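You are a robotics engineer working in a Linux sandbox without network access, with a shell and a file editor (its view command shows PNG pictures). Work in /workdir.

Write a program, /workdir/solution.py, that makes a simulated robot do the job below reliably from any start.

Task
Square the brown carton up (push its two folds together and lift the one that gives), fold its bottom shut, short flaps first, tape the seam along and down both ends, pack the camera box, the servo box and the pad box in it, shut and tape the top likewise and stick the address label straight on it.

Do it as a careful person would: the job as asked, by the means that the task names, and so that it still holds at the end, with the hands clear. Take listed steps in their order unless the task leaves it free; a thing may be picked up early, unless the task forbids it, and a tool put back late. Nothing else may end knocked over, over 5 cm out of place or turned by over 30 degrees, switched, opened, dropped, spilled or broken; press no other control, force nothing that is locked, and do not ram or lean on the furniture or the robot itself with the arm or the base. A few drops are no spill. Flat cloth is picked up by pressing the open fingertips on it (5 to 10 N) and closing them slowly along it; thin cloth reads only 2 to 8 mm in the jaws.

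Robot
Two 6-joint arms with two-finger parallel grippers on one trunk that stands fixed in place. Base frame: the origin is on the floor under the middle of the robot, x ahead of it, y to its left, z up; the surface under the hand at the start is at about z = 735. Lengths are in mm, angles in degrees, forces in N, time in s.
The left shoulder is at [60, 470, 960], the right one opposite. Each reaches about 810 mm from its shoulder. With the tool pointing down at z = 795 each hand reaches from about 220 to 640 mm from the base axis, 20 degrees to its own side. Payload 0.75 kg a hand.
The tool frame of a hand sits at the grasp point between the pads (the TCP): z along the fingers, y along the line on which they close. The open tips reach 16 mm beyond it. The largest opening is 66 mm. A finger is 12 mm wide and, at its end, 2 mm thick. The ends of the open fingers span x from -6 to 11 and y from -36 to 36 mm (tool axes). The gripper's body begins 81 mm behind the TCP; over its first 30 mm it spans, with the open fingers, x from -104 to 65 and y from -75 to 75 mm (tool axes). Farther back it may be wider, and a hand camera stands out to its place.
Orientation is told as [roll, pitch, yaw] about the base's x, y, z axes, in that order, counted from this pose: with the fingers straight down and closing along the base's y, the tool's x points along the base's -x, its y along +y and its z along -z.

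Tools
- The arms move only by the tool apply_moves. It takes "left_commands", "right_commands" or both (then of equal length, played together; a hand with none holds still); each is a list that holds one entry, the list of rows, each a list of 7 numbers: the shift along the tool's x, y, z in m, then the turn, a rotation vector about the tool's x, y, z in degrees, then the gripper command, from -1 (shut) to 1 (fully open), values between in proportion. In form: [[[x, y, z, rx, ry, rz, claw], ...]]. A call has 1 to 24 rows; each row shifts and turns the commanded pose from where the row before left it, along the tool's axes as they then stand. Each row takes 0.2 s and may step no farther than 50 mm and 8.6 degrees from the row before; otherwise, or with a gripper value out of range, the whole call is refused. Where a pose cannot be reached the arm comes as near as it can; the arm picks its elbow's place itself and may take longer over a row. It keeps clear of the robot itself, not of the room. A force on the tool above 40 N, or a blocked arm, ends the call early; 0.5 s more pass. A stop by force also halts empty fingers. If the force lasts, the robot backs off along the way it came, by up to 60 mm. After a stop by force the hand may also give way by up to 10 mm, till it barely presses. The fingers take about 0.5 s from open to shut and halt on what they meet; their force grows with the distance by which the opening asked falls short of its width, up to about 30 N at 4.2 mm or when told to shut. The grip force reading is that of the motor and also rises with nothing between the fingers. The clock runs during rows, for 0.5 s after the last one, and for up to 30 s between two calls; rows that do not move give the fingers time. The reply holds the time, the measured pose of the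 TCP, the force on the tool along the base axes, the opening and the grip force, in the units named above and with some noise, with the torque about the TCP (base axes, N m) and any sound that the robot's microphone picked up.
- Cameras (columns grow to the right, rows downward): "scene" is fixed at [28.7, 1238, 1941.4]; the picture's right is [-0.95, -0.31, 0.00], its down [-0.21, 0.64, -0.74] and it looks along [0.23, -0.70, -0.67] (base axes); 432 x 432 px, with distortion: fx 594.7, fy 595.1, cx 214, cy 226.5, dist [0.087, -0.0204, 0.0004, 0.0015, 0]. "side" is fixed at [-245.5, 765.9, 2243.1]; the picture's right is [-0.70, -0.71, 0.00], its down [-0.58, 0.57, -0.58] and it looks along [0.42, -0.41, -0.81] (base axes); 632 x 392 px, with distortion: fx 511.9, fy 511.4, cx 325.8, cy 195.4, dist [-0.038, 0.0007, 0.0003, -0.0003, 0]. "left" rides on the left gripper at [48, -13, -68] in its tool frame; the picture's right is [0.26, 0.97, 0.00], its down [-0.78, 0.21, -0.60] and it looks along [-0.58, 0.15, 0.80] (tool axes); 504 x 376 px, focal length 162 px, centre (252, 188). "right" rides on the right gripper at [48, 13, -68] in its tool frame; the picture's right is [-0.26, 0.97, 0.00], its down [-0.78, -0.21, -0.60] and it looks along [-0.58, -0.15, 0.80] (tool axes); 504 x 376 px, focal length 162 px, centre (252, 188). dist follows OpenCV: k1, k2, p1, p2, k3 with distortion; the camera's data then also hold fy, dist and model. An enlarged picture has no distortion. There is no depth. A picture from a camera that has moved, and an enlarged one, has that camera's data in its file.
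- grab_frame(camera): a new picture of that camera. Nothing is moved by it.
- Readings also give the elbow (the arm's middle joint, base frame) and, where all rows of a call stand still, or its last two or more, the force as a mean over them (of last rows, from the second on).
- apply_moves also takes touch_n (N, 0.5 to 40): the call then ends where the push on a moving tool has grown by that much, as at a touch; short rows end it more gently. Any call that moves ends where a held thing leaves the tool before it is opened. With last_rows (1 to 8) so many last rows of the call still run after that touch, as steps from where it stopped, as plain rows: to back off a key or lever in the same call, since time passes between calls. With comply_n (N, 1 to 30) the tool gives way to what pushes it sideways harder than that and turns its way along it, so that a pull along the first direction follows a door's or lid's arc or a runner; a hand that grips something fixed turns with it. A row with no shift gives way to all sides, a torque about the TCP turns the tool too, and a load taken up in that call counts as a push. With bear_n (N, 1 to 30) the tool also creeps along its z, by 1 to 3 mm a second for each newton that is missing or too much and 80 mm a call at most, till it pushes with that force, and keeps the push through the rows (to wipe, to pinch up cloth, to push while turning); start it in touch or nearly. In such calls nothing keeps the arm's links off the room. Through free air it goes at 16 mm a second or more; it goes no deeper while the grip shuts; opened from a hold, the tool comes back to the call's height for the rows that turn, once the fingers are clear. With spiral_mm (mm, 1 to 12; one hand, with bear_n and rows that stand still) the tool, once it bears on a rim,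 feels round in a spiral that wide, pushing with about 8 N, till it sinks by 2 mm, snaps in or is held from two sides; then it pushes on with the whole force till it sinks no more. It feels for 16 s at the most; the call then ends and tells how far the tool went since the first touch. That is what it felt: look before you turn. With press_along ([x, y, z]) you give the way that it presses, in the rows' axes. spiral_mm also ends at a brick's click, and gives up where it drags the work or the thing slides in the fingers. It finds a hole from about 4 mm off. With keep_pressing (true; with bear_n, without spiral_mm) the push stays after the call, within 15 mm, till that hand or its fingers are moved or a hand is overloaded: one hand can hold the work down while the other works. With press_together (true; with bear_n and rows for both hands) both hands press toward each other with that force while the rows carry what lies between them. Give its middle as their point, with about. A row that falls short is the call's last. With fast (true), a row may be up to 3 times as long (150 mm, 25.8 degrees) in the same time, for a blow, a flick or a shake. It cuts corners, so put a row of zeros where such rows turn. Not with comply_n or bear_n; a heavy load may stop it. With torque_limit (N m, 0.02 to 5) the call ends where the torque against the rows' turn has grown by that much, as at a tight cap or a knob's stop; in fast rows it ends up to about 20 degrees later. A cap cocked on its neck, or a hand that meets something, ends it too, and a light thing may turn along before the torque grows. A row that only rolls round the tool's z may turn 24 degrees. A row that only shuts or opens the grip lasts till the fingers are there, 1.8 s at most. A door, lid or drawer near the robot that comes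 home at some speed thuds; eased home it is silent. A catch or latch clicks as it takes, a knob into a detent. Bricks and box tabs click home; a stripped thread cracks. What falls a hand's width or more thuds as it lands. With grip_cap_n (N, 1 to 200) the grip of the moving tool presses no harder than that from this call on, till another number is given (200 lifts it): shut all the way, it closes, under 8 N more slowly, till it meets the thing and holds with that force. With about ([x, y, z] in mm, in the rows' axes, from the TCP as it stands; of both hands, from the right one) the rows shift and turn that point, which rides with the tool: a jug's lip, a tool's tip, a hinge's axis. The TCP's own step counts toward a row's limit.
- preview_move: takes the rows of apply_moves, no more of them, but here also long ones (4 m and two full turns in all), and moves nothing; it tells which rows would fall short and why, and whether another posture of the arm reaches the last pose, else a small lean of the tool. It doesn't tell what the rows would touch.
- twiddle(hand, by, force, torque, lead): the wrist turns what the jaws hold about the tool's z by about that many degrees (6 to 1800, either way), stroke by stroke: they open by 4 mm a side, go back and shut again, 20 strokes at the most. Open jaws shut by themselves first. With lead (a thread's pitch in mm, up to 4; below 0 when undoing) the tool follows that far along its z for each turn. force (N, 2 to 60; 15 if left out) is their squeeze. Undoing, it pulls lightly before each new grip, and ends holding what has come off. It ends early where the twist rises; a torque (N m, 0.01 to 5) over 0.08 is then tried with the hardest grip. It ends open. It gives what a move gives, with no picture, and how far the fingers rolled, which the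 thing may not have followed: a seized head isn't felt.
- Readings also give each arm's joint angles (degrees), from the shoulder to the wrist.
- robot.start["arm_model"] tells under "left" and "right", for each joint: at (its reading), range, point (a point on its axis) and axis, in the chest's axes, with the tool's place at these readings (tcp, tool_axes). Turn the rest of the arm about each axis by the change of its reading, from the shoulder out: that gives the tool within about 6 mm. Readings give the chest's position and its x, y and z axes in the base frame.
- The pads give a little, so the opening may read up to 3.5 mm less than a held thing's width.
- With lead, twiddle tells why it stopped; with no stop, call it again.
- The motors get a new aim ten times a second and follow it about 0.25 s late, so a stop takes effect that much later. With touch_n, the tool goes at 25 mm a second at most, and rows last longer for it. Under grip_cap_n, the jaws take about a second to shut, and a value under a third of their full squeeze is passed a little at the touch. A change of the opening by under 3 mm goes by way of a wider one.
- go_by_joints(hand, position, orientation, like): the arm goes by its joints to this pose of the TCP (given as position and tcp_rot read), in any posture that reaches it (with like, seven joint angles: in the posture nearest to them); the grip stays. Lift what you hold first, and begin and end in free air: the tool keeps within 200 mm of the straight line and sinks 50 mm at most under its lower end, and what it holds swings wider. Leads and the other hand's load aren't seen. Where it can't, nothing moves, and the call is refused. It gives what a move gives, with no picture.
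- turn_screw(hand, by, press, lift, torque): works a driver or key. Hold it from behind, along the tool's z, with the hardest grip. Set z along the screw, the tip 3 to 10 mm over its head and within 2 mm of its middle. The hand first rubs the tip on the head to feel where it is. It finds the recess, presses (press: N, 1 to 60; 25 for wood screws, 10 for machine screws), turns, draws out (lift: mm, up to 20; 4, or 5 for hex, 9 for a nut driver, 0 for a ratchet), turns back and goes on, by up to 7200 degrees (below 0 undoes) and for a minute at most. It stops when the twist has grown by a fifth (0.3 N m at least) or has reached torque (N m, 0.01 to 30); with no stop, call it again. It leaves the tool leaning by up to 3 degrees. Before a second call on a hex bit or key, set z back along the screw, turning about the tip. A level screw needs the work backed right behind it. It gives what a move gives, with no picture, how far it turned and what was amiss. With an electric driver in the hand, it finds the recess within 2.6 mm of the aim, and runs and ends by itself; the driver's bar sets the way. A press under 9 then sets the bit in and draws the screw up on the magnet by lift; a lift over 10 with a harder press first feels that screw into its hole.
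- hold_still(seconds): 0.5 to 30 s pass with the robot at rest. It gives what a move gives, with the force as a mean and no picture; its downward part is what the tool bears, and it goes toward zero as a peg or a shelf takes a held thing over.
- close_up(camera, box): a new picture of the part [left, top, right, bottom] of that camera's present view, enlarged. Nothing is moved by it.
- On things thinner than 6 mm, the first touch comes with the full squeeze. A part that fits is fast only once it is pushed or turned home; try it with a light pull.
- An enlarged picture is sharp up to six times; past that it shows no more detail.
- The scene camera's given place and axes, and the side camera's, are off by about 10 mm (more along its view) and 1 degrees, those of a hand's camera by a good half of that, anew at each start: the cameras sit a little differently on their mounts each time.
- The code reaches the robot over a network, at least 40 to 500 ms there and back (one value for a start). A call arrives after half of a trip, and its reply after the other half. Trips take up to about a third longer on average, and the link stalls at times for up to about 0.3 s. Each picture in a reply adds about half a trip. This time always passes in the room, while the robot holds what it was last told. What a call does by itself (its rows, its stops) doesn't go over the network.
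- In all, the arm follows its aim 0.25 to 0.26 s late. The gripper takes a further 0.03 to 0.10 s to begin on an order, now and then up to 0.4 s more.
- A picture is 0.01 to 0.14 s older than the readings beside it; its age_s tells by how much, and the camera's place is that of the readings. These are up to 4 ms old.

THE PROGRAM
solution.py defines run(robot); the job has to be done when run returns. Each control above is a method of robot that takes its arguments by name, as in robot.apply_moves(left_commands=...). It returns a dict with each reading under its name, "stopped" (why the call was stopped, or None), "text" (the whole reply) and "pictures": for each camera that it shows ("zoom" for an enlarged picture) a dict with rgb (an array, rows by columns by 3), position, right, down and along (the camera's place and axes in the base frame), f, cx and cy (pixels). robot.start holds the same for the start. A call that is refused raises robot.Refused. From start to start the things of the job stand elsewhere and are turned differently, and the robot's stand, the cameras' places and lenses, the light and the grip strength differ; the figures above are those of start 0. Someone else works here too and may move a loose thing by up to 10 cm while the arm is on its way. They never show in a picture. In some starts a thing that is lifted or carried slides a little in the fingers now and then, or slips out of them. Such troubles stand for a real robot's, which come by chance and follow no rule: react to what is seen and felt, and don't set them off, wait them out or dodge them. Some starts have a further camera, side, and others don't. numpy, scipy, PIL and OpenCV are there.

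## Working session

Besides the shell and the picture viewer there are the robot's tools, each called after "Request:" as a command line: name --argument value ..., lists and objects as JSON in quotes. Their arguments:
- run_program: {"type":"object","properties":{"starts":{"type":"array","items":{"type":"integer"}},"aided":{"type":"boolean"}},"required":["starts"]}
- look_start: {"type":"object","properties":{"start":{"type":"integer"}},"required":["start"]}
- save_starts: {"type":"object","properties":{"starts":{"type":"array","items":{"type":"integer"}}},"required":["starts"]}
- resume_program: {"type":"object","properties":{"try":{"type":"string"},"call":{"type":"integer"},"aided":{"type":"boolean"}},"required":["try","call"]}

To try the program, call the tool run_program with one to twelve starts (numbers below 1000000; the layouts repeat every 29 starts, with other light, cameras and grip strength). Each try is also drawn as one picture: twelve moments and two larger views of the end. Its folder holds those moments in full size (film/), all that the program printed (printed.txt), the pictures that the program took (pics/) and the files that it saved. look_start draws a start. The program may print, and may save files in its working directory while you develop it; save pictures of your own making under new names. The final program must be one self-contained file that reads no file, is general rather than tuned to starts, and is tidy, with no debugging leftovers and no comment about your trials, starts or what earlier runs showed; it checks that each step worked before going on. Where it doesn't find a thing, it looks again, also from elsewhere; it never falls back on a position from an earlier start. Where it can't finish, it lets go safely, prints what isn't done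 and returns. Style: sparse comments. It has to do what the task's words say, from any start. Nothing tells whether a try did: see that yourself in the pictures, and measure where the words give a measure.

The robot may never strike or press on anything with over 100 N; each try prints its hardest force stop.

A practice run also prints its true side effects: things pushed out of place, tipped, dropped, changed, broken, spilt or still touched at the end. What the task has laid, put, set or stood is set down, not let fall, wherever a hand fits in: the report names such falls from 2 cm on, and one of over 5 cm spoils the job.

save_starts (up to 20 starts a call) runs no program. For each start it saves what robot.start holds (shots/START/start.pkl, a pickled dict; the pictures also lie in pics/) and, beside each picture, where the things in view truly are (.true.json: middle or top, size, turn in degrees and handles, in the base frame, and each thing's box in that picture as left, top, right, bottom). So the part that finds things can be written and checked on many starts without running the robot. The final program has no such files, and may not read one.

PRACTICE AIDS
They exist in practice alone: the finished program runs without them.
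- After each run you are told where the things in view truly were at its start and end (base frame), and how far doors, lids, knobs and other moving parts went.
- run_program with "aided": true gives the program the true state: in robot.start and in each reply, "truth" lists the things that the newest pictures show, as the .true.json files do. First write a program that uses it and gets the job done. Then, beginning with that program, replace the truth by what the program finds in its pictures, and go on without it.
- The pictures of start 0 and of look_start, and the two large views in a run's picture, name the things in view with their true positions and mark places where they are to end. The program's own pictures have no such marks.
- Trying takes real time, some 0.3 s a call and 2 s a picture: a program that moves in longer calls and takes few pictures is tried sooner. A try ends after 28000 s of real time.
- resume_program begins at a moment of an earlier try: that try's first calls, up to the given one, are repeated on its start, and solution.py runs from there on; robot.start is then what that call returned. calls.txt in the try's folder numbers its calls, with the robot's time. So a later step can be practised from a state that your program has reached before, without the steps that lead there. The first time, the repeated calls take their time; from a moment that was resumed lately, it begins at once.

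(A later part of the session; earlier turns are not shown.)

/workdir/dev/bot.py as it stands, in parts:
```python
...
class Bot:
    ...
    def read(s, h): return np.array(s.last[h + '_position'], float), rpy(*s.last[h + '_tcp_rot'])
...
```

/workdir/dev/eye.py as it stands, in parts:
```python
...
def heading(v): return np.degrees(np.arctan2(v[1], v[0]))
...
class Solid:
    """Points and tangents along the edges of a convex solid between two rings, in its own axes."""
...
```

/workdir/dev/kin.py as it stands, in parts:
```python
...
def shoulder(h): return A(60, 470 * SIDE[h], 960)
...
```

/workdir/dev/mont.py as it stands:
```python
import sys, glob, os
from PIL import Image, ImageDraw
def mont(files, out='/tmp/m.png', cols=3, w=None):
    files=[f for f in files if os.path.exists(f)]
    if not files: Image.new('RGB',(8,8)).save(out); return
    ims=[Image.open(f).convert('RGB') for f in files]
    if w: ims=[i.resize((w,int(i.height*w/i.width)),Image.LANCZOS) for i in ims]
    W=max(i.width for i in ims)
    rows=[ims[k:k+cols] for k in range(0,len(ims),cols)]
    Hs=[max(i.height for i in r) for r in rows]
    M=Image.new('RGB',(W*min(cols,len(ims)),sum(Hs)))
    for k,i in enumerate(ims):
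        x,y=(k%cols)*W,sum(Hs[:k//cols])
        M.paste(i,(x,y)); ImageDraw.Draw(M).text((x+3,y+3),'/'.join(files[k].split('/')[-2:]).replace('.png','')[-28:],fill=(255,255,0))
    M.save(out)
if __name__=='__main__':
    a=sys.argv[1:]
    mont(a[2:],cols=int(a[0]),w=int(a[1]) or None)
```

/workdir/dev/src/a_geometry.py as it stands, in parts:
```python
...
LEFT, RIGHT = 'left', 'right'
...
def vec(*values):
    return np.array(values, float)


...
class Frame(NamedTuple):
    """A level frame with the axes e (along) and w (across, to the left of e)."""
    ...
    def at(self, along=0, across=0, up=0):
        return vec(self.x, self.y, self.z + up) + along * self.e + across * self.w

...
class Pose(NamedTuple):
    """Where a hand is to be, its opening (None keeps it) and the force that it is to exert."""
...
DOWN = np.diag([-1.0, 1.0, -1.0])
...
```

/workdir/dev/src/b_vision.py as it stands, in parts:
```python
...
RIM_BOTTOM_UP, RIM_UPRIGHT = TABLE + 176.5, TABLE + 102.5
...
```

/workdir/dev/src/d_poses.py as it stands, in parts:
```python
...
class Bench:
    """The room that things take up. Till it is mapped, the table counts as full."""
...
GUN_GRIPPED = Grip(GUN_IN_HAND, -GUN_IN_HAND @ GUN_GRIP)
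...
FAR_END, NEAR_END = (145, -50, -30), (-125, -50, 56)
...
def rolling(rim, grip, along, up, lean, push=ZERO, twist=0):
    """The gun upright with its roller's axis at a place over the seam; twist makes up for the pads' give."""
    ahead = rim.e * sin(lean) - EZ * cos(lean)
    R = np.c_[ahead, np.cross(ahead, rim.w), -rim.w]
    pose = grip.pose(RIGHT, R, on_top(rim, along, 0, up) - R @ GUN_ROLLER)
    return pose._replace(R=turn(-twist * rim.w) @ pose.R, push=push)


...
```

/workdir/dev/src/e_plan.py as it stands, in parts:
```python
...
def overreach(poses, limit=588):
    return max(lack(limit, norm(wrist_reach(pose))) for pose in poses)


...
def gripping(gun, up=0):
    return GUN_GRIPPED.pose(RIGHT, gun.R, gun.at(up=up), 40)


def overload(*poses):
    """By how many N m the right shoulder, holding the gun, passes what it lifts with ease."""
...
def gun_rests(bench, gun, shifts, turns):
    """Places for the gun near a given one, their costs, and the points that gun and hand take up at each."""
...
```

View /tmp/m.png

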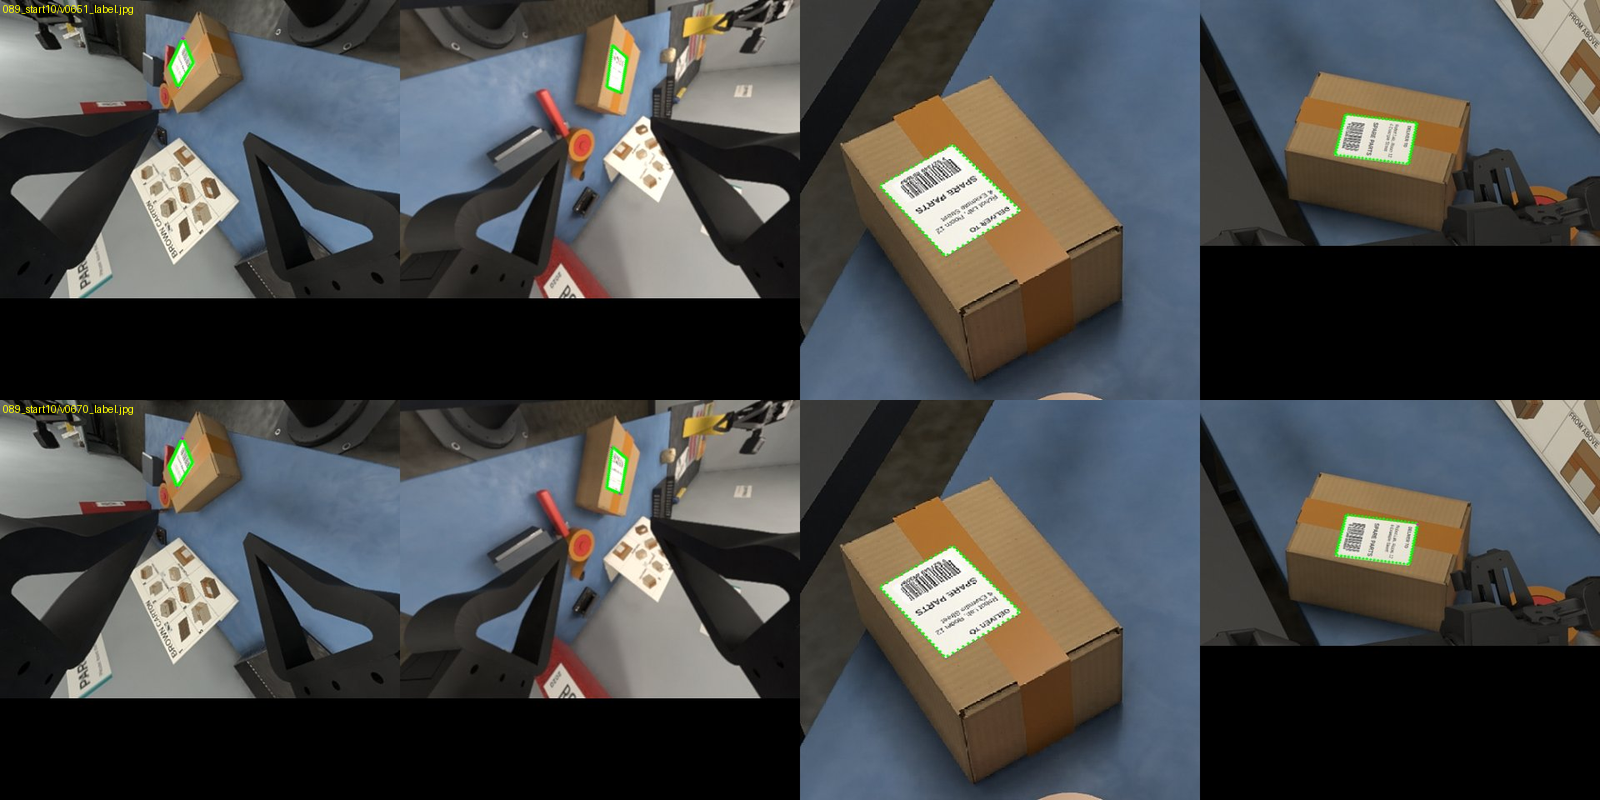

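View /workdir/runs/089_start10/film.png

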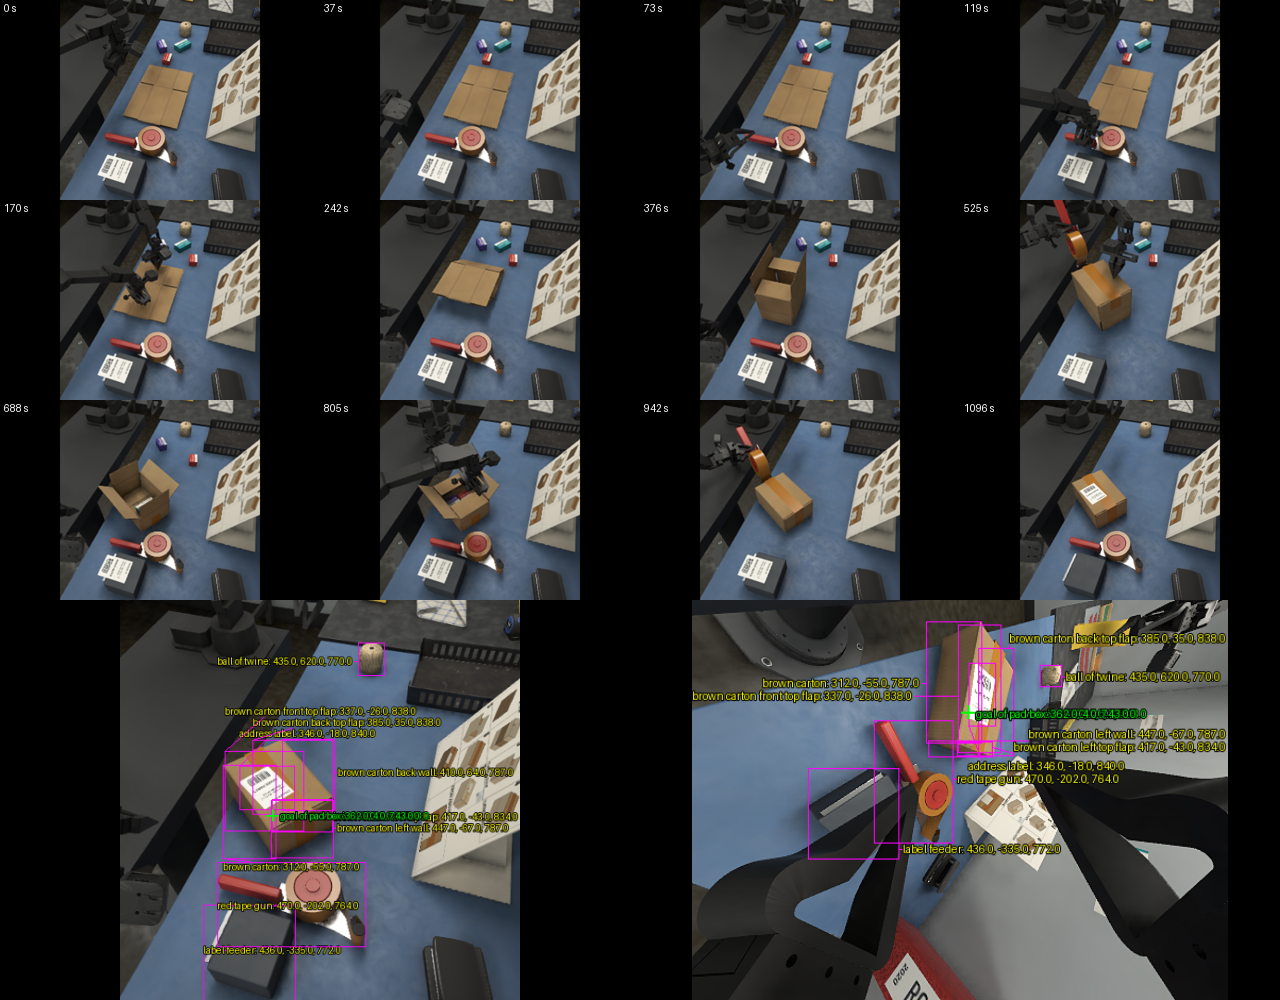

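```bash
cd /workdir && W=200 dev/L 089_start9 | grep -E "plan |=====|locate|TROUBLE" | cut -c1-200 | sed -n 1,60p; W=200 dev/L 089_start9 15 15 a | grep -v "  fit" | cut -c1-200 | head -60
```

```text
===== 0 survey the bench, call 0, 0s, cpu 1
   plan (400 13 -36.1) (499 -190 -0.0) edge 335.0
===== 1 make room for the carton, call 89, 90s, cpu 14
===== 2 lay the carton ready, call 108, 127s, cpu 15
===== 3 square the carton, call 152, 177s, cpu 22
===== 4 stand it bottom up, call 250, 322s, cpu 36
   locate (426 44 -86.9) [ 0.  -5.5 -1.7 -0.5] TRUE (419 45 -86) z861 lW=86
===== 5 fold the short bottom flaps, call 277, 354s, cpu 37
   locate (427 45 -85.8) [-0.1 83.1 -2.3 81.7] TRUE (420 45 -85) z861 lB=85 lW=88 rB=86
===== 6 move it beside the gun, call 303, 401s, cpu 39
   locate (398 15 -36.2) [-2.5 81.  -0.2 81.7] TRUE (391 14 -36) z861 lB=85 lW=87 rB=86
===== 7 fold the long bottom flaps, call 320, 421s, cpu 40
   locate (402 19 -38.1) [51.  89.3 52.5 88. ] TRUE (394 18 -37) z861 bB=52 fB=51 lB=88 lW=89 rB=88
===== 8 tape the bottom, call 342, 451s, cpu 41
   locate (402 19 -38.1) [50.9 90.2 61.4 88. ] TRUE (394 18 -37) z861 bB=52 fB=51 lB=88 lW=89 rB=88
   locate (400 22 -37.5) [87.3 90.  87.6 90. ] TRUE (392 21 -37) z861 bB=90 fB=90 lB=90 lW=89 rB=90
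===== 9 turn it upright, call 410, 566s, cpu 45
   locate (400 22 -37.4) [87.  90.  87.4 90. ] TRUE (392 21 -37) z861 bB=90 fB=90 lB=90 lW=89 rB=90
   locate (394 19 -34.2) [-3.  -0.2  0.6  0.7] TRUE (389 19 -34) z787 bB=90 fB=90 lB=90 lW=89 rB=90
===== 10 line it up, call 440, 605s, cpu 47
===== 11 open the top, call 440, 605s, cpu 47
   locate (393 17 -33.8) [-47.5   0.1 -47.4  -0.9] TRUE (385 18 -33) z787 bT=-49 fB=90 fT=-49 lB=90 lW=89 rB=90
===== 12 pack the camera box, call 464, 639s, cpu 49
   locate (393 17 -33.9) [-48.   -0.1 -47.3  -0.8] TRUE (385 18 -33) z787 bT=-49 fT=-49 lW=89 rB=90
===== 13 pack the servo box, call 491, 671s, cpu 51
   locate (394 17 -33.7) [-47.2  -0.1 -47.2  -0.8] TRUE (386 18 -33) z787 bB=90 bT=-49 fB=90 fT=-49 lW=89 rB=90
===== 14 pack the pad box, call 519, 701s, cpu 52
   locate (392 16 -33.6) [-47.9  -0.3 -47.1  -0.8] TRUE (385 17 -33) z787 bB=90 bT=-49 fB=90 fT=-49 lW=89 rB=90
===== 15 fold the short top flaps, call 546, 732s, cpu 54
   locate (365 29 -36.4) [-47.2  11.7 -46.9  85.7] TRUE (359 29 -36) z787 bB=90 bT=-49 fB=90 fT=-49 lB=90 lT=11 lW=89 rB=90 rT=83
   TROUBLE a short flap still stands ['fold_short_flaps:1610']
   locate (365 29 -36.5) [-47.1  11.6 -46.9  84.8] TRUE (359 29 -36) z787 bB=90 bT=-49 fT=-49 lT=11 lW=89 rB=90 rT=83
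   locate (360 30 -38.1) [-47.3  84.7 -47.4  86.5] TRUE (354 31 -37) z787 bB=90 bT=-49 fB=90 fT=-48 lB=90 lT=87 lW=89 rB=90 rT=86
===== 16 fold the long top flaps, call 610, 840s, cpu 60
   locate (366 33 -36.5) [51.  88.1 52.5 88. ] TRUE (360 33 -36) z787 bB=90 bT=52 fT=51 lT=88 lW=89 rB=90 rT=88
===== 17 tape the top, call 634, 877s, cpu 61
   locate (366 33 -36.5) [51.  87.8 52.7 88. ] TRUE (360 33 -36) z787 bB=90 bT=52 fT=51 lT=88 lW=89 rT=88
   TROUBLE the tape has parted ['tape:1809', 'tape_seam:1773', 'lay:1748']
   TROUBLE in locate the carton is not as it should be
   TROUBLE in locate the carton is not as it should be
   TROUBLE the carton is not as it should be ['tape:1801', 'g:2022', 'locate:1313']
   TROUBLE in locate the carton is not as it should be
   TROUBLE in locate the carton is not as it should be
   TROUBLE the carton is not as it should be ['tape:1801', 'g:2022', 'locate:1313']
===== FAILED tape the top
## 089_start9/log.txt
===== 15 fold the short top flaps, call 546, 732s, cpu 54
  . 547 734s a  l [ 330  320 1040] e[0.5 0.5 1.1] r0.5 F[4 0 0] o0.1   
  . 548 735s g  l [308 240 963] e[ 0.6 -0.   0.6] r0.2 F[-3  2 -1] o0.1   
  . 549 737s g  l [256 100 944] e[ 0.1 -0.4 -0.3] r0.0 F[-2  4  0] o0.1   
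  . 550 739s a  r [ 330 -320 1040] e[-3.6  0.   3.8] r0.7 F[0 0 0] o0.2   
  . 551 741s g  r [519 -81 944] e[-0.4  0.1 -1.1] r0.4 F[-7 -5 -1] o0.2   
   come_to (392 16 -33.6) [391.4  16.5 -32.7] [0.33, 0.79, 0.26, 0.75]
  . 556 744s a  l [286  80 841] e[ 1.4  2.  -0.2] r0.3 F[-2  4  1] o0.1 r [510 -73 904] e[-0.8  1.3 -2. ] r0.3 F[-6 -4  0] o0.2   
  . 557 747s a  r [457 -34 850] e[ 20.1 -13.   13.4] r2.6 F[  4 -11   9] o0.2   
  . 558 750s a  l [266  93 909] e[-0.2 -0.4  0.2] r0.4 F[ 0  0 -3] o0.1 r [510 -74 919] e[ 0.9 -2.1 -1.8] r0.4 F[-7 -5 -1] o0.2   
  . 559 752s a  l [266  93 904] e[-0.8 -0.3 -0.2] r0.3 F[0 0 2] o0.1 r [491 -59 841] e[-0.4 -0.7 -1.4] r0.3 F[-6 -4  1] o0.2   
  . 560 755s a  l [321  57 850] e[ 2.9 -3.7  8.1] r1.3 F[ 1 -4  9] o0.1   
  . 561 757s a  l [266  93 919] e[ 1.6 -0.   0.8] r0.3 F[ 2 -4 -1] o0.1 r [510 -74 909] e[ 0.8 -0.8  1.9] r0.2 F[-1  1 -3] o0.2   
  . 562 760s a  l [321  57 850] e[1.4 0.2 2.8] r0.5 F[-1  0  5] o0.1 r [457 -34 850] e[ 8.8 -4.5  6.5] r1.4 F[ 0 -8  4] o0.2   
  . 563 762s a  l [303  69 808] e[ 2.3 -1.3  2. ] r0.5 F[ 2 -1  2] o0.1 r [474 -46 808] e[-1.3  7.6 22.2] r2.3 F[ 4  6 10] o0.2   
  . 565 773s a  l [310  64 945] e[-0.7 -0.  -0.3] r0.1 F[ 1  0 -3] o0.1 r [467 -43 945] e[0.1 0.  3.7] r0.2 F[ 0  1 -3] o0.2   
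  . 566 774s g  l [342 223 983] e[0.1 0.2 1.2] r0.2 F[ 4 -3  0] o0.1   
  . 567 776s g  l [ 330  320 1040] e[0.  0.  0.8] r0.4 F[ 4 -1 -1] o0.1   
  . 568 778s a  l [ 330  320 1040] e[-1.5 -0.1  0.7] r0.4 F[4 0 0] o65.6   
  . 569 780s g  r [ 330 -320 1040] e[ 0.5 -0.2  0.5] r0.4 F[4 0 1] o0.2   
  . 570 782s a  r [ 330 -320 1040] e[-0.2 -0.7  1. ] r0.6 F[2 1 0] o66.2   
   locate (365 29 -36.4) [-47.2  11.7 -46.9  85.7] TRUE (359 29 -36) z787 bB=90 bT=-49 fB=90 fT=-49 lB=90 lT=11 lW=89 rB=90 rT=83
   TROUBLE a short flap still stands ['fold_short_flaps:1610']
  . 575 786s a  l [ 329  339 1101] e[-1.  -0.2  0.4] r0.3 F[ 0  0 -2] o65.6   
  . 576 786s g  l [ 330  320 1040] e[0.5 0.  1.7] r0.5 F[1 1 2] o65.6   
  . 577 788s a  r [ 329 -339 1101] e[-1.  -0.9  2.4] r0.1 F[ 0  1 -1] o66.2   
  . 578 789s g  r [ 330 -320 1040] e[-0.2  0.2  0.9] r0.2 F[ 0 -1  2] o66.2   
   locate (365 29 -36.5) [-47.1  11.6 -46.9  84.8] TRUE (359 29 -36) z787 bB=90 bT=-49 fT=-49 lT=11 lW=89 rB=90 rT=83
  . 583 792s a  l [ 330  320 1040] e[-0.3 -0.5 -0.9] r0.3 F[-1  0  0] o0.0   
  . 584 794s g  l [293 245 961] e[ 0.4 -0.2  0.6] r0.2 F[-2  2  0] o0.0   
  . 585 796s g  l [234 120 944] e[ 0.9 -0.6  0.8] r0.2 F[-1  4  1] o0.0   
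  . 586 798s a  r [ 330 -320 1040] e[-0.7  0.6 -1.7] r0.2 F[-2  0  0] o0.0   
  . 587 800s g  r [488 -73 944] e[-0.5  0.3 -1.3] r0.4 F[-7 -5 -1] o0.0   
   come_to (365 29 -36.5) [365.5  28.4 -36.4] [0.27, 0.74, 0.26, 0.73]
  . 592 803s a  l [262  99 841] e[0.6 0.6 0.4] r0.3 F[-2  3  1] o0.0 r [479 -65 904] e[ 1.   1.  -3.9] r0.1 F[-8 -6  0] o0.0   
  . 593 806s a  r [428 -24 850] e[ 3.5 -1.1  4.9] r0.8 F[-2 -4  7] o0.0   
  . 594 808s a  l [243 113 909] e[-0.3 -0.7 -1.2] r0.2 F[ 0  1 -4] o0.0 r [479 -65 919] e[ 2.7 -0.3 -1.1] r0.3 F[-6 -4  0] o0.0   
  . 595 811s a  l [243 113 904] e[-1.1 -0.6 -0.9] r0.3 F[0 0 3] o0.0 r [461 -49 841] e[-0.3  0.1 -2. ] r0.2 F[-3 -2  1] o0.0   
  . 596 814s a  l [296  74 850] e[ 1.8 -0.2  0.7] r0.3 F[-1 -1  4] o0.0   
  . 597 816s a  l [243 113 919] e[ 1.  -0.1  0.1] r0.6 F[ 2 -4  0] o0.0 r [479 -65 909] e[ 0.2 -0.6  3. ] r0.4 F[ 0  0 -2] o0.0   
  . 598 818s a  l [296  74 850] e[2.9 0.3 0.4] r0.2 F[ 1 -1  3] o0.0 r [428 -24 850] e[0.5 3.8 8.7] r1.2 F[-2 -2  7] o0.0   
  . 599 820s a  l [279  86 808] e[ 8.7 -7.   9.7] r2.0 F[ 7 -6 15] o0.0 r [445 -36 808] e[-9.6 11.7 13.8] r1.3 F[-14  -4  13] o0.0   
  . 601 831s a  l [286  82 945] e[-1.4  0.4 -0. ] r0.4 F[ 0  0 -2] o0.0 r [437 -33 945] e[ 0.2 -0.8  2.6] r0.2 F[ 0  0 -2] o0.0   
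  . 602 833s g  l [327 227 979] e[-0.7  1.   0.4] r0.1 F[ 4 -2  0] o0.0   
  . 603 834s g  l [ 330  320 1040] e[-0.5 -0.3  0.7] r0.4 F[4 0 0] o0.0   
  . 604 836s a  l [ 330  320 1040] e[-1.   0.4  1.2] r0.6 F[4 0 0] o66.1   
  . 605 839s g  r [ 330 -320 1040] e[0.3 0.1 1.1] r0.4 F[4 0 1] o0.0   
  . 606 840s a  r [ 330 -320 1040] e[-0.1 -0.6  0.7] r0.5 F[2 0 0] o65.6   
   locate (360 30 -38.1) [-47.3  84.7 -47.4  86.5] TRUE (354 31 -37) z787 bB=90 bT=-49 fB=90 fT=-48 lB=90 lT=87 lW=89 rB=90 rT=86
```

```bash
cd /workdir && for f in runs/08[4-9]*/log.txt; do p=$(grep -m1 "   plan (" $f); [ -n "$p" ] && echo "$f $p"; done | awk '{print $1,$3,$4,$5,$6,$7,$8,$10}' | sed 's#runs/##; s#/log.txt##' | sort -t_ -k2,2 -u; ls shots | tr '\n' ' '; cat dev/dry2.py | head -60
```

```text
084_start0 (380 0 -34.0) (435 -273 -5.0) 225.0
087_start1 (360 2 -33.4) (515 -149 -3.7) 150.0
089_start1 (380 -7 -35.7) (533 -159 -3.8) 240.0
084_start1 (380 0 -34.0) (546 -147 6.2) 150.0
087_start10 (360 -7 -34.0) (454 -200 2.2) 225.0
089_start10 (380 -7 -35.7) (475 -201 2.2) 235.0
089_start12 (380 -27 -36.8) (462 -249 8.5) 190.0
087_start16 (360 -17 -34.5) (511 -332 0.0) 200.0
089_start16 (380 -37 -37.5) (511 -332 -0.0) 235.0
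089_start2 (380 -17 -36.2) (480 -206 7.4) 240.0
084_start3 (380 0 -34.0) (480 -276 4.0) 150.0
087_start4 (390 -7 -36.5) (516 -199 3.2) 325.0
089_start4 (399 -27 -38.5) (537 -198 -6.9) 335.0
084_start4 (410 -30 -40.0) (555 -194 3.1) 325.0
087_start5 (360 -17 -34.5) (455 -257 6.6) 150.0
089_start5 (380 -27 -36.8) (455 -257 6.7) 235.0
087_start6 (360 -17 -34.5) (525 -202 1.8) 150.0
089_start6 (409 -37 -39.9) (543 -211 -8.2) 340.0
087_start8 (360 -17 -34.5) (536 -234 -8.2) 160.0
089_start8 (409 -47 -40.5) (536 -233 -8.0) 340.0
086_start9 (375 -10 -33.4) (459 -198 -10.0) 330.0
087_start9 (390 -27 -37.7) (529 -198 -10.1) 325.0
089_start9 (400 13 -36.1) (499 -190 -0.0) 335.0
0 1 10 11 12 13 14 15 16 17 18 2 3 4 5 6 7 8 9 import sys, json, glob, traceback
src = ''.join(open(f).read() for f in sorted(glob.glob('/workdir/dev/src/[a-f]_*.py')))
open('/tmp/dry_src.py','w').write(src); exec(compile(src, '/tmp/dry_src.py', 'exec'))
np.set_printoptions(precision=0, suppress=True)
def layout(n):
    T = {}
    for f in glob.glob(f'/workdir/shots/{n}/pics/*.true.json'):
        for t in json.load(open(f))['things']: T[t['name']] = t
    g = lambda k, d: (*T[k]['centre'][:2], T[k]['yaw']) if k in T else d
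    P = {'carton': g('brown carton', (435, 105, -90)), 'tape gun': g('red tape gun', (450, -270, 2)), 'label': g('address label', None), **{b: g(b, None) for b in BOXES}}
    P['label'] = (*P['label'][:2], P['label'][2] + 90)
    tw = g('ball of twine', None)
    return {k: Frame(*v, KINDS[k].z) for k, v in P.items()}, tw, (tw[0] - 200 if tw else np.clip(P['carton'][0] - 200, 185, 335))
fit = lambda views, shape, look, guess, *a, **k: (vec(*guess), vec(.9, .9))
class Dry(Job):
    def __init__(s, n):
        s.true, s.tw, s.edge = layout(n); s.rig = Rig(SIDE); s.arms = {h: Arm(h, s.rig) for h in SIDE}; s.t = 0
        Body.__init__ = lambda *a: None; Job.__init__(s, None); s.heard = type('H', (list,), dict(clear=lambda s: None))(['rip']); s.worst = {}
        for h in SIDE: s.arms[h].restart(postures(lookout(h))[0], lookout(h))
    def joints(s, h): return s.arms[h].q
    def opening(s, h):
        f = sys._getframe(2).f_locals
        return s.arms[h].jaw or (f['width'] - 1.5 if 'width' in f else 21)
    def watch(s, h, q, kind):
        a = s.arms[h]; p = forward(h, q).opened(a.jaw); pts = hand_points(p); ign = ['carton'] if kind == 'go' else []
        if h in s.held and s.held[h][0] != 'label': name, grip = s.held[h]; pts = np.vstack([pts, carried_points(p, grip, KINDS[name].bulk)[::3]]); ign.append(name)
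        o = s.arms[OTHER[h]].goal
        G = {k: distance(v, pts).min() for k, v in s.bench.bulk.items() if k not in ign}; G['other'] = distance(placed(GRIPPER, o.R, o.p), pts).min()
        G['robot'] = distance(s.bench.bulk['robot'], hand_points(p)).min() - 3
        if len(pts) > len(hand_points(p)): G['slab'] = distance(s.bench.bulk['robot'], pts[len(hand_points(p)):]).min()
        G['reach'] = 606 - norm(wrist_reach(p)); G['limit'] = headroom(q) + 3
        for k, v in G.items():
            if v < 4:
                fr = [f.name for f in traceback.extract_stack() if f.filename == '/tmp/dry_src.py' and f.name not in ('go', 'travel', 'approach', 'swing', '<genexpr>', 'approach_both', 'come_to_carton', 'roll', 'jaws')]
                key = (fr[-1] if fr else '', h[0], kind, k); s.worst[key] = min(s.worst.get(key, 9), v)
    def send(s, tracks):
        for i in range(len(next(iter(tracks.values())))):
            for h, t in tracks.items(): s.arms[h].row(*t[i])
            for h in tracks:
                if i % 2 == 0: s.watch(h, s.arms[h].q, 'go')
            s.t += .2
    def jump(s, h, q):
        for k in between(s.arms[h].q, q, 5): s.watch(h, k, 'jump')
        s.arms[h].restart(q, forward(h, q)); s.t += 2; return True
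    def call(s, *a, **k): pass
    def look(s, *a): return []
    def view(s, *a): return None
    def calibrate(s): s.note('carton', s.true['carton']); return []
    def find(s, name, views=None): return s.note(name, s.places.get(name) or s.true[name])
    def fit_carton(s, shape, guesses, *a): x = vec(*s.carton[:3], *guesses[0]); s.bench.bulk['carton'] = shape(x); return x
    def in_hand(s, h, *a): return s.held[h][1]
    def is_bottom_up(s): s.locate(); return s.carton.z == RIM_BOTTOM_UP
    def is_taped(s): s.approach(inspecting(s.carton)); s.flaps = SHUT; return True
    def tape_near_end(s):
        try: Job.tape_near_end(s)
        except Trouble as e: assert 'not cut' in str(e), e
    def spot(s, *a): return None
    def label_on(s, *a): s.k = getattr(s, 'k', 0) + 1; return vec(5, -32, 0) if s.k > 1 else None
def fake_map(b, views):
    del b.bulk['unknown']; b.edge = job.edge
```

```bash
cd /workdir && for s in 1 2 4 10 16 6; do echo "--- $s"; W=200 dev/L 089_start$s 15 15 a | grep -v "  fit" | grep -E " a  | come_to|locate" | sed -n '3,11p;$p' | cut -c1-170; done
```

```text
--- 1
   come_to (375 1 -35.1) [373.    2.1 -34.9] [0.56, 0.45, 0.79, 0.45]
  . 505 841s a  l [270  68 841] e[ 1.4  1.6 -1.7] r0.4 F[-2  4  1] o0.4 r [491 -90 904] e[ 1.5  0.1 -1.3] r0.2 F[-6 -3  0] o0.0   
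  . 506 844s a  r [438 -51 850] e[ 3.5 -1.8  7.4] r1.1 F[1 0 9] o0.0   
  . 507 846s a  l [251  82 909] e[-1.3  1.5 -0.8] r0.3 F[ 0  0 -4] o0.4 r [491 -90 919] e[ 0.8 -0.5 -0.9] r0.2 F[-8 -5 -1] o0.0   
  . 508 849s a  l [251  82 904] e[-1.7  1.3  0.4] r0.2 F[ 0 -1  2] o0.4 r [472 -75 841] e[-1.   0.4 -1.4] r0.1 F[-1  0  1] o0.0   
  . 509 852s a  l [304  44 850] e[ 2.7 -2.9  8.2] r1.2 F[ 1 -3  8] o0.4   
  . 510 855s a  l [251  82 919] e[ 1.1  0.  -0.6] r0.3 F[ 2 -5  0] o0.4 r [491 -90 909] e[ 0.7 -2.4  4. ] r0.3 F[-1  0 -3] o0.0   
  . 511 858s a  l [304  44 850] e[ 5.5 -1.9  6.8] r1.1 F[ 1 -2  8] o0.4 r [438 -51 850] e[-0.5  2.2  5.3] r0.7 F[-1  2  7] o0.0   
  . 512 860s a  l [287  56 808] e[10.9 -6.7 12.7] r2.5 F[ 9 -8 16] o0.4 r [456 -63 808] e[-5.5 10.1  8.9] r1.1 F[-16  -7  12] o0.0   
   locate (373 1 -36.2) [-47.9  85.9 -44.   85. ] TRUE (373 -3 -37) z787 bB=90 bT=-47 fB=90 fT=-49 lB=90 lT=87 lW=89 rB=90 rT=86
--- 2
   come_to (380 -5 -37.8) [379.8  -6.6 -37.9] [0.44, 0.59, 0.58, 0.49]
  . 533 748s a  l [279  66 841] e[ 0.2  1.1 -1.1] r0.4 F[-2  4  0] o0.3 r [ 492 -101  904] e[ 0.8 -0.8 -3.5] r0.3 F[ 0 -2  2] o0.1   
  . 534 751s a  r [441 -60 850] e[-1.3  2.8  4.9] r0.7 F[0 1 6] o0.1   
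  . 535 754s a  l [260  81 909] e[ 0.6  0.5 -1.2] r0.2 F[ 0  0 -4] o0.3 r [ 492 -102  919] e[-1.  -0.2  0.7] r0.4 F[-3 -3  0] o0.1   
  . 536 756s a  l [260  81 904] e[ 0.4  0.8 -0.6] r0.3 F[ 0 -1  2] o0.3 r [474 -86 841] e[ 0.2 -0.2  2. ] r0.4 F[ 9  6 -2] o0.1   
  . 537 759s a  l [311  41 850] e[ 2.  -3.1  9.8] r1.4 F[ 0 -4  7] o0.3   
  . 538 761s a  l [260  81 919] e[ 0.4  0.1 -0.2] r0.4 F[ 2 -5 -1] o0.3 r [ 492 -101  909] e[ 0.6 -1.2  3.1] r0.1 F[-2  0 -2] o0.1   
  . 539 764s a  l [311  41 850] e[ 4.4 -2.3  6.3] r1.1 F[ 1 -4  7] o0.3 r [441 -60 850] e[-3.1  3.5  3.5] r0.8 F[0 1 6] o0.1   
  . 540 766s a  l [295  54 808] e[11.8 -8.7 15.5] r3.2 F[  9 -11  17] o0.3 r [458 -73 808] e[-8.1 10.2  8.8] r1.2 F[-15  -4  11] o0.1   
   locate (380 -2 -38.9) [-49.8  82.2 -49.3  84.6] TRUE (378 -3 -39) z787 bB=90 bT=-51 fB=90 fT=-50 lB=90 lT=87 lW=89 rT=85
--- 4
   come_to (392 -19 -37.2) [392.  -19.5 -37.4] [0.41, 0.57, 0.29, 0.54]
  . 530 808s a  l [290  51 841] e[0.8 0.9 0.1] r0.4 F[-2  4  1] o0.1 r [ 505 -114  904] e[-0.1  0.5 -0.8] r0.2 F[-7 -4 -1] o0.2   
  . 531 812s a  r [454 -73 850] e[ 2.2 -1.3  6.7] r0.8 F[ 1 -1  9] o0.2   
  . 532 814s a  l [271  66 909] e[-0.4 -0.7 -0.1] r0.3 F[ 0  0 -2] o0.1 r [ 505 -114  919] e[ 0.8  0.1 -0.3] r0.2 F[-6 -3 -1] o0.2   
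  . 533 816s a  l [271  66 904] e[-1.1  0.3 -0.9] r0.3 F[1 0 2] o0.1 r [487 -98 841] e[ 0.3 -1.1 -0.6] r0.2 F[-7 -5  0] o0.2   
  . 534 819s a  l [323  26 850] e[ 2.5 -3.9 10.7] r1.6 F[ 1 -4  9] o0.1   
  . 535 822s a  l [271  66 919] e[0.8 0.6 0.3] r0.4 F[ 2 -4  0] o0.1 r [ 505 -114  909] e[ 0.6 -0.2  5.2] r0.3 F[8 5 0] o0.2   
  . 536 825s a  l [323  26 850] e[ 4.8 -2.7  9.6] r1.5 F[ 1 -3  7] o0.1 r [454 -73 850] e[-2.9  3.6  4.5] r0.8 F[-2  1  6] o0.2   
  . 537 827s a  l [306  39 808] e[11.5 -8.  16.5] r3.1 F[ 9 -8 17] o0.1 r [471 -86 808] e[-6.6  8.6  7.1] r0.9 F[-13  -4   8] o0.2   
   locate (394 -21 -38.4) [-49.   82.4 -45.7  84.8] TRUE (392 -25 -39) z787 bB=90 bT=-47 fB=90 fT=-49 lB=90 lT=87 lW=89 rT=85
--- 10
   come_to (372 -5 -34.7) [372.4  -4.2 -34.5] [0.48, 0.39, 0.26, 0.53]
  . 501 776s a  l [268  61 841] e[ 0.1  0.6 -1.2] r0.2 F[-2  4  0] o0.0 r [490 -95 904] e[-0.2 -0.9 -1.4] r0.3 F[-2 -3  0] o0.0   
  . 502 779s a  r [437 -56 850] e[ 2.2 -2.5  5.9] r0.7 F[ 1 -1  9] o0.0   
  . 503 781s a  l [248  75 909] e[-0.7 -0.4 -0. ] r0.4 F[ 0  0 -3] o0.0 r [490 -95 919] e[ 1.8  0.4 -2.2] r0.1 F[-8 -6 -1] o0.0   
  . 504 784s a  l [248  75 904] e[-0.6  0.7 -1.6] r0.4 F[ 0 -1  2] o0.0 r [471 -80 841] e[-0.   0.2 -0.5] r0.1 F[-6 -5  0] o0.0   
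  . 505 787s a  l [302  37 850] e[ 1.8 -3.1  7.2] r1.1 F[-1 -3  8] o0.0   
  . 506 789s a  l [248  75 919] e[ 1.1 -0.6  1.8] r0.4 F[ 2 -5  0] o0.0 r [490 -95 909] e[-0.5 -1.6  3.6] r0.2 F[-1 -1 -3] o0.0   
  . 507 792s a  l [302  37 850] e[ 5.1 -2.7  7.3] r1.2 F[ 2 -4  7] o0.0 r [437 -56 850] e[-3.   3.5  5.5] r0.5 F[-1  2  6] o0.0   
  . 508 794s a  l [285  49 808] e[12.6 -8.6 16.8] r3.2 F[ 9 -8 18] o0.0 r [454 -68 808] e[-6.8  8.8  6.3] r1.2 F[-12  -5   8] o0.0   
   locate (374 -3 -35.3) [-49.2  85.4 -45.1  85.3] TRUE (373 -8 -36) z787 bB=90 bT=-48 fB=90 fT=-50 lB=90 lT=87 lW=89 rB=90 rT=85
--- 16
   come_to (377 -29 -37.0) [377.4 -29.4 -37.1] [0.56, 0.54, 0.49, 0.66]
  . 479 659s a  l [275  41 841] e[ 0.1  1.6 -1. ] r0.4 F[-2  4  1] o0.2 r [ 491 -122  904] e[-0.6  0.2  0.2] r0.3 F[-4 -3 -1] o0.0   
  . 480 662s a  r [439 -83 850] e[ 5.1 -2.   7.6] r1.0 F[ 1 -2  9] o0.0   
  . 481 664s a  l [256  56 909] e[-0.6 -0.6  0.8] r0.5 F[ 0  0 -2] o0.2 r [ 491 -122  919] e[ 0.6 -1.3  0. ] r0.3 F[-9 -4 -1] o0.0   
  . 482 666s a  l [256  56 904] e[-1.2 -0.5 -2.3] r0.3 F[-1  0  2] o0.2 r [ 472 -108  841] e[0.8 0.8 0.3] r0.3 F[ 9  4 -1] o0.0   
  . 483 669s a  l [308  16 850] e[ 2.5 -3.3  8.2] r1.3 F[ 0 -4  7] o0.2   
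  . 484 671s a  l [256  56 919] e[ 0.4 -0.2  1.4] r0.1 F[ 2 -5 -1] o0.2 r [ 491 -122  909] e[ 2.2 -0.6  1.7] r0.4 F[ 1  0 -3] o0.0   
  . 485 674s a  l [308  16 850] e[ 4.1 -1.4  6.8] r1.1 F[ 1 -2  8] o0.2 r [439 -83 850] e[-3.6  5.3  4.9] r0.8 F[-1  3  6] o0.0   
  . 486 676s a  l [291  29 808] e[11.6 -6.9 15.5] r3.0 F[ 9 -8 17] o0.2 r [456 -95 808] e[-7.7 13.1 10.3] r1.9 F[-10   1  12] o0.0   
   locate (380 -29 -38.7) [-47.3  85.3 -47.2  88.2] TRUE (379 -30 -39) z787 bB=90 bT=-49 fB=90 fT=-49 lB=90 lT=84 lW=88 rT=85
--- 6
   come_to (411 -24 -39.7) [412.  -25.1 -39.8] [0.33, 0.61, 0.45, 0.49]
  . 493 899s a  l [312  51 841] e[ 0.8  1.5 -0.8] r0.3 F[-2  4  0] o0.0 r [ 520 -124  904] e[-0.3  0.2 -1.6] r0.1 F[2 0 2] o0.0   
  . 494 902s a  r [470 -81 850] e[ 2.7 -0.8  7.9] r0.8 F[2 0 9] o0.0   
  . 495 905s a  l [294  66 909] e[-0.1  0.2  0.5] r0.3 F[ 0  1 -2] o0.0 r [ 520 -124  919] e[-1.2 -1.2  1.4] r0.2 F[ 4  2 -1] o0.0   
  . 496 907s a  l [294  66 904] e[-1.  -0.6 -1.2] r0.2 F[ 0 -1  2] o0.0 r [ 502 -108  841] e[ 0.3 -0.4 -1.1] r0.1 F[-2 -1  1] o0.0   
  . 497 911s a  l [344  24 850] e[ 2.5 -2.3  6.3] r1.1 F[ 2 -3  7] o0.0   
  . 498 913s a  l [294  66 919] e[ 1.2 -0.   1.4] r0.6 F[ 2 -4  1] o0.0 r [ 520 -124  909] e[0.3 0.  0.8] r0.3 F[ 0  1 -3] o0.0   
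  . 499 916s a  l [344  24 850] e[ 4.7 -1.5  7.1] r1.3 F[ 2 -4  6] o0.0 r [470 -81 850] e[-3.3  4.5  5. ] r1.0 F[-2  2  6] o0.0   
  . 500 919s a  l [328  38 808] e[11.5 -7.3 14.9] r2.9 F[ 11 -12  12] o0.0 r [487 -94 808] e[-6.8  9.8  8.3] r1.2 F[-16  -5   9] o0.0   
  . 586 1101s a  r [ 329 -339 1101] e[-0.3  0.2 -0.4] r0.4 F[ 1  0 -3] o66.0   
```

```bash
cd /workdir && cat > /tmp/ol.py <<'E'
import glob
exec(''.join(open(f).read() for f in sorted(glob.glob('/workdir/dev/src/[a-f]_*.py'))))
np.set_printoptions(precision=2, suppress=True, linewidth=200)
for y in range(-70, 31, 20):
    row = []
    for x in range(385, 446, 10):
        low = Frame(x, y, heading(vec(x, y, 0) - shoulder(RIGHT)) - 90 - 1, RIM_UPRIGHT)
        ne, fe = rolling(low, GUN_GRIPPED, *NEAR_END), rolling(low, GUN_GRIPPED, *FAR_END)
        row.append('%.2f/%.2f/%2.0f' % (overload(ne), overload(fe), overreach([Pose(LEFT, low.at(31, 10, -60), DOWN)], 594)))
    print(y, *row)
E
python3 /tmp/ol.py
```

```text
-70 0.00/0.00/63 0.00/0.00/69 0.00/0.00/74 0.00/0.00/80 0.00/0.00/86 0.00/0.00/92 0.00/0.00/98
-50 0.00/0.00/46 0.00/0.00/52 0.00/0.00/58 0.00/0.00/64 0.00/0.00/70 0.05/0.00/76 0.16/0.06/82
-30 0.00/0.00/29 0.00/0.00/35 0.00/0.00/41 0.09/0.00/47 0.19/0.09/53 0.30/0.20/60 0.42/0.31/66
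-10 0.05/0.00/12 0.15/0.04/18 0.25/0.14/25 0.35/0.25/31 0.46/0.35/37 0.57/0.46/44 0.68/0.57/50
10 0.33/0.22/ 0 0.43/0.32/ 2 0.53/0.42/ 8 0.63/0.52/15 0.73/0.63/22 0.84/0.73/28 0.95/0.84/35
30 0.62/0.51/ 0 0.71/0.61/ 0 0.81/0.70/ 0 0.91/0.80/ 0 1.01/0.90/ 6 1.12/1.01/13 1.22/1.11/20
```

```bash
cd /workdir && cat > dev/ck.py <<'E'
import glob, pickle
exec(''.join(open(f).read() for f in sorted(glob.glob('/workdir/dev/src/[a-f]_*.py'))))
np.set_printoptions(precision=1, suppress=True, linewidth=200)
def load(run, step):
    ck = pickle.load(open(glob.glob(f'/workdir/runs/{run}/ck_{step:02d}.pkl')[0], 'rb')); b = ck.pop('_bench'); bench = Bench(); bench.field, bench.edge = b[:2]; bench.bulk = {}
    for k, parts in b[2].items():
        bench.bulk[k] = []
        for d, R, t in parts: s = Solid.__new__(Solid); vars(s).update(d); bench.bulk[k].append((s, R, t))
    un = lambda v: Frame(*v[1:]) if isinstance(v, tuple) and len(v) and isinstance(v[0], str) and v[0] == 'F' else {k: un(x) for k, x in v.items()} if isinstance(v, dict) else v
    return bench, un(ck)
sh = lambda f: '(%.0f %.0f %.0f)' % tuple(f[:3])
E
cat > /tmp/t.py <<'E'
exec(open('/workdir/dev/ck.py').read())
for s in (9, 4, 6, 8):
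    bench, ck = load(f'089_start{s}', 1); gun = ck['gun_home']
    print(s, 'gun', sh(gun), 'label', sh(ck['places']['label']), 'edge', bench.edge, 'station', sh(ck['station']), 'rest', sh(ck['gun_rest']))
    if s != 9: continue
    rests, costs, points = gun_rests(bench, gun, (20, 36, 60, 85), (0, -10, 10))
    for r, c in sorted(zip(rests, costs), key=lambda a: a[0].y)[::2]: print('   ', sh(r), '%.0f' % c, '%.2f' % overload(gripping(r)))
E
python3 /tmp/t.py; python3 dev/mont.py 1 1600 runs/089_start9/v*_cal.jpg runs/089_start9/v00*tape_gun.jpg
```

```text
9 gun (529 -138 -10) label (453 -330 11) edge 335.0 station (400 13 -36) rest (499 -190 -0)
    (529 -223 -10) 75 0.00
    (529 -223 -0) 94 0.00
    (487 -211 -20) 72 0.00
    (572 -211 -10) 42 0.69
    (572 -211 -0) 67 0.70
    (529 -198 -20) 50 0.10
    (499 -190 -10) 10 0.00
    (499 -190 -0) 11 0.00
    (559 -190 -20) 11 0.70
    (455 -180 -10) 42 0.00
    (455 -180 -0) 14 0.00
    (603 -180 -20) 14 1.55
    (529 -174 -10) 8 0.33
    (529 -174 -0) 9 0.32
    (511 -169 -20) 9 0.12
    (547 -169 -10) 8 0.69
    (547 -169 -0) 9 0.68
    (477 -168 -20) 32 0.00
    (581 -168 -10) 10 1.28
    (581 -168 -0) 11 1.27
    (529 -158 -20) 7 0.54
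    (498 -156 -10) 8 0.02
    (498 -156 -0) 9 0.01
    (560 -156 -20) 9 1.08
    (519 -155 -10) 6 0.38
    (519 -155 -0) 7 0.36
    (539 -155 -20) 7 0.73
    (512 -148 -10) 6 0.34
    (512 -148 -0) 7 0.33
    (546 -148 -20) 7 0.94
    (529 -138 -10) 0 0.74
4 gun (547 -181 3) label (504 -330 1) edge 335.0 station (399 -27 -38) rest (537 -198 -7)
6 gun (543 -191 2) label (498 -340 -0) edge 340.0 station (409 -37 -40) rest (543 -211 -8)
8 gun (536 -233 -8) label (490 -415 13) edge 340.0 station (409 -47 -41) rest (536 -233 -8)
```

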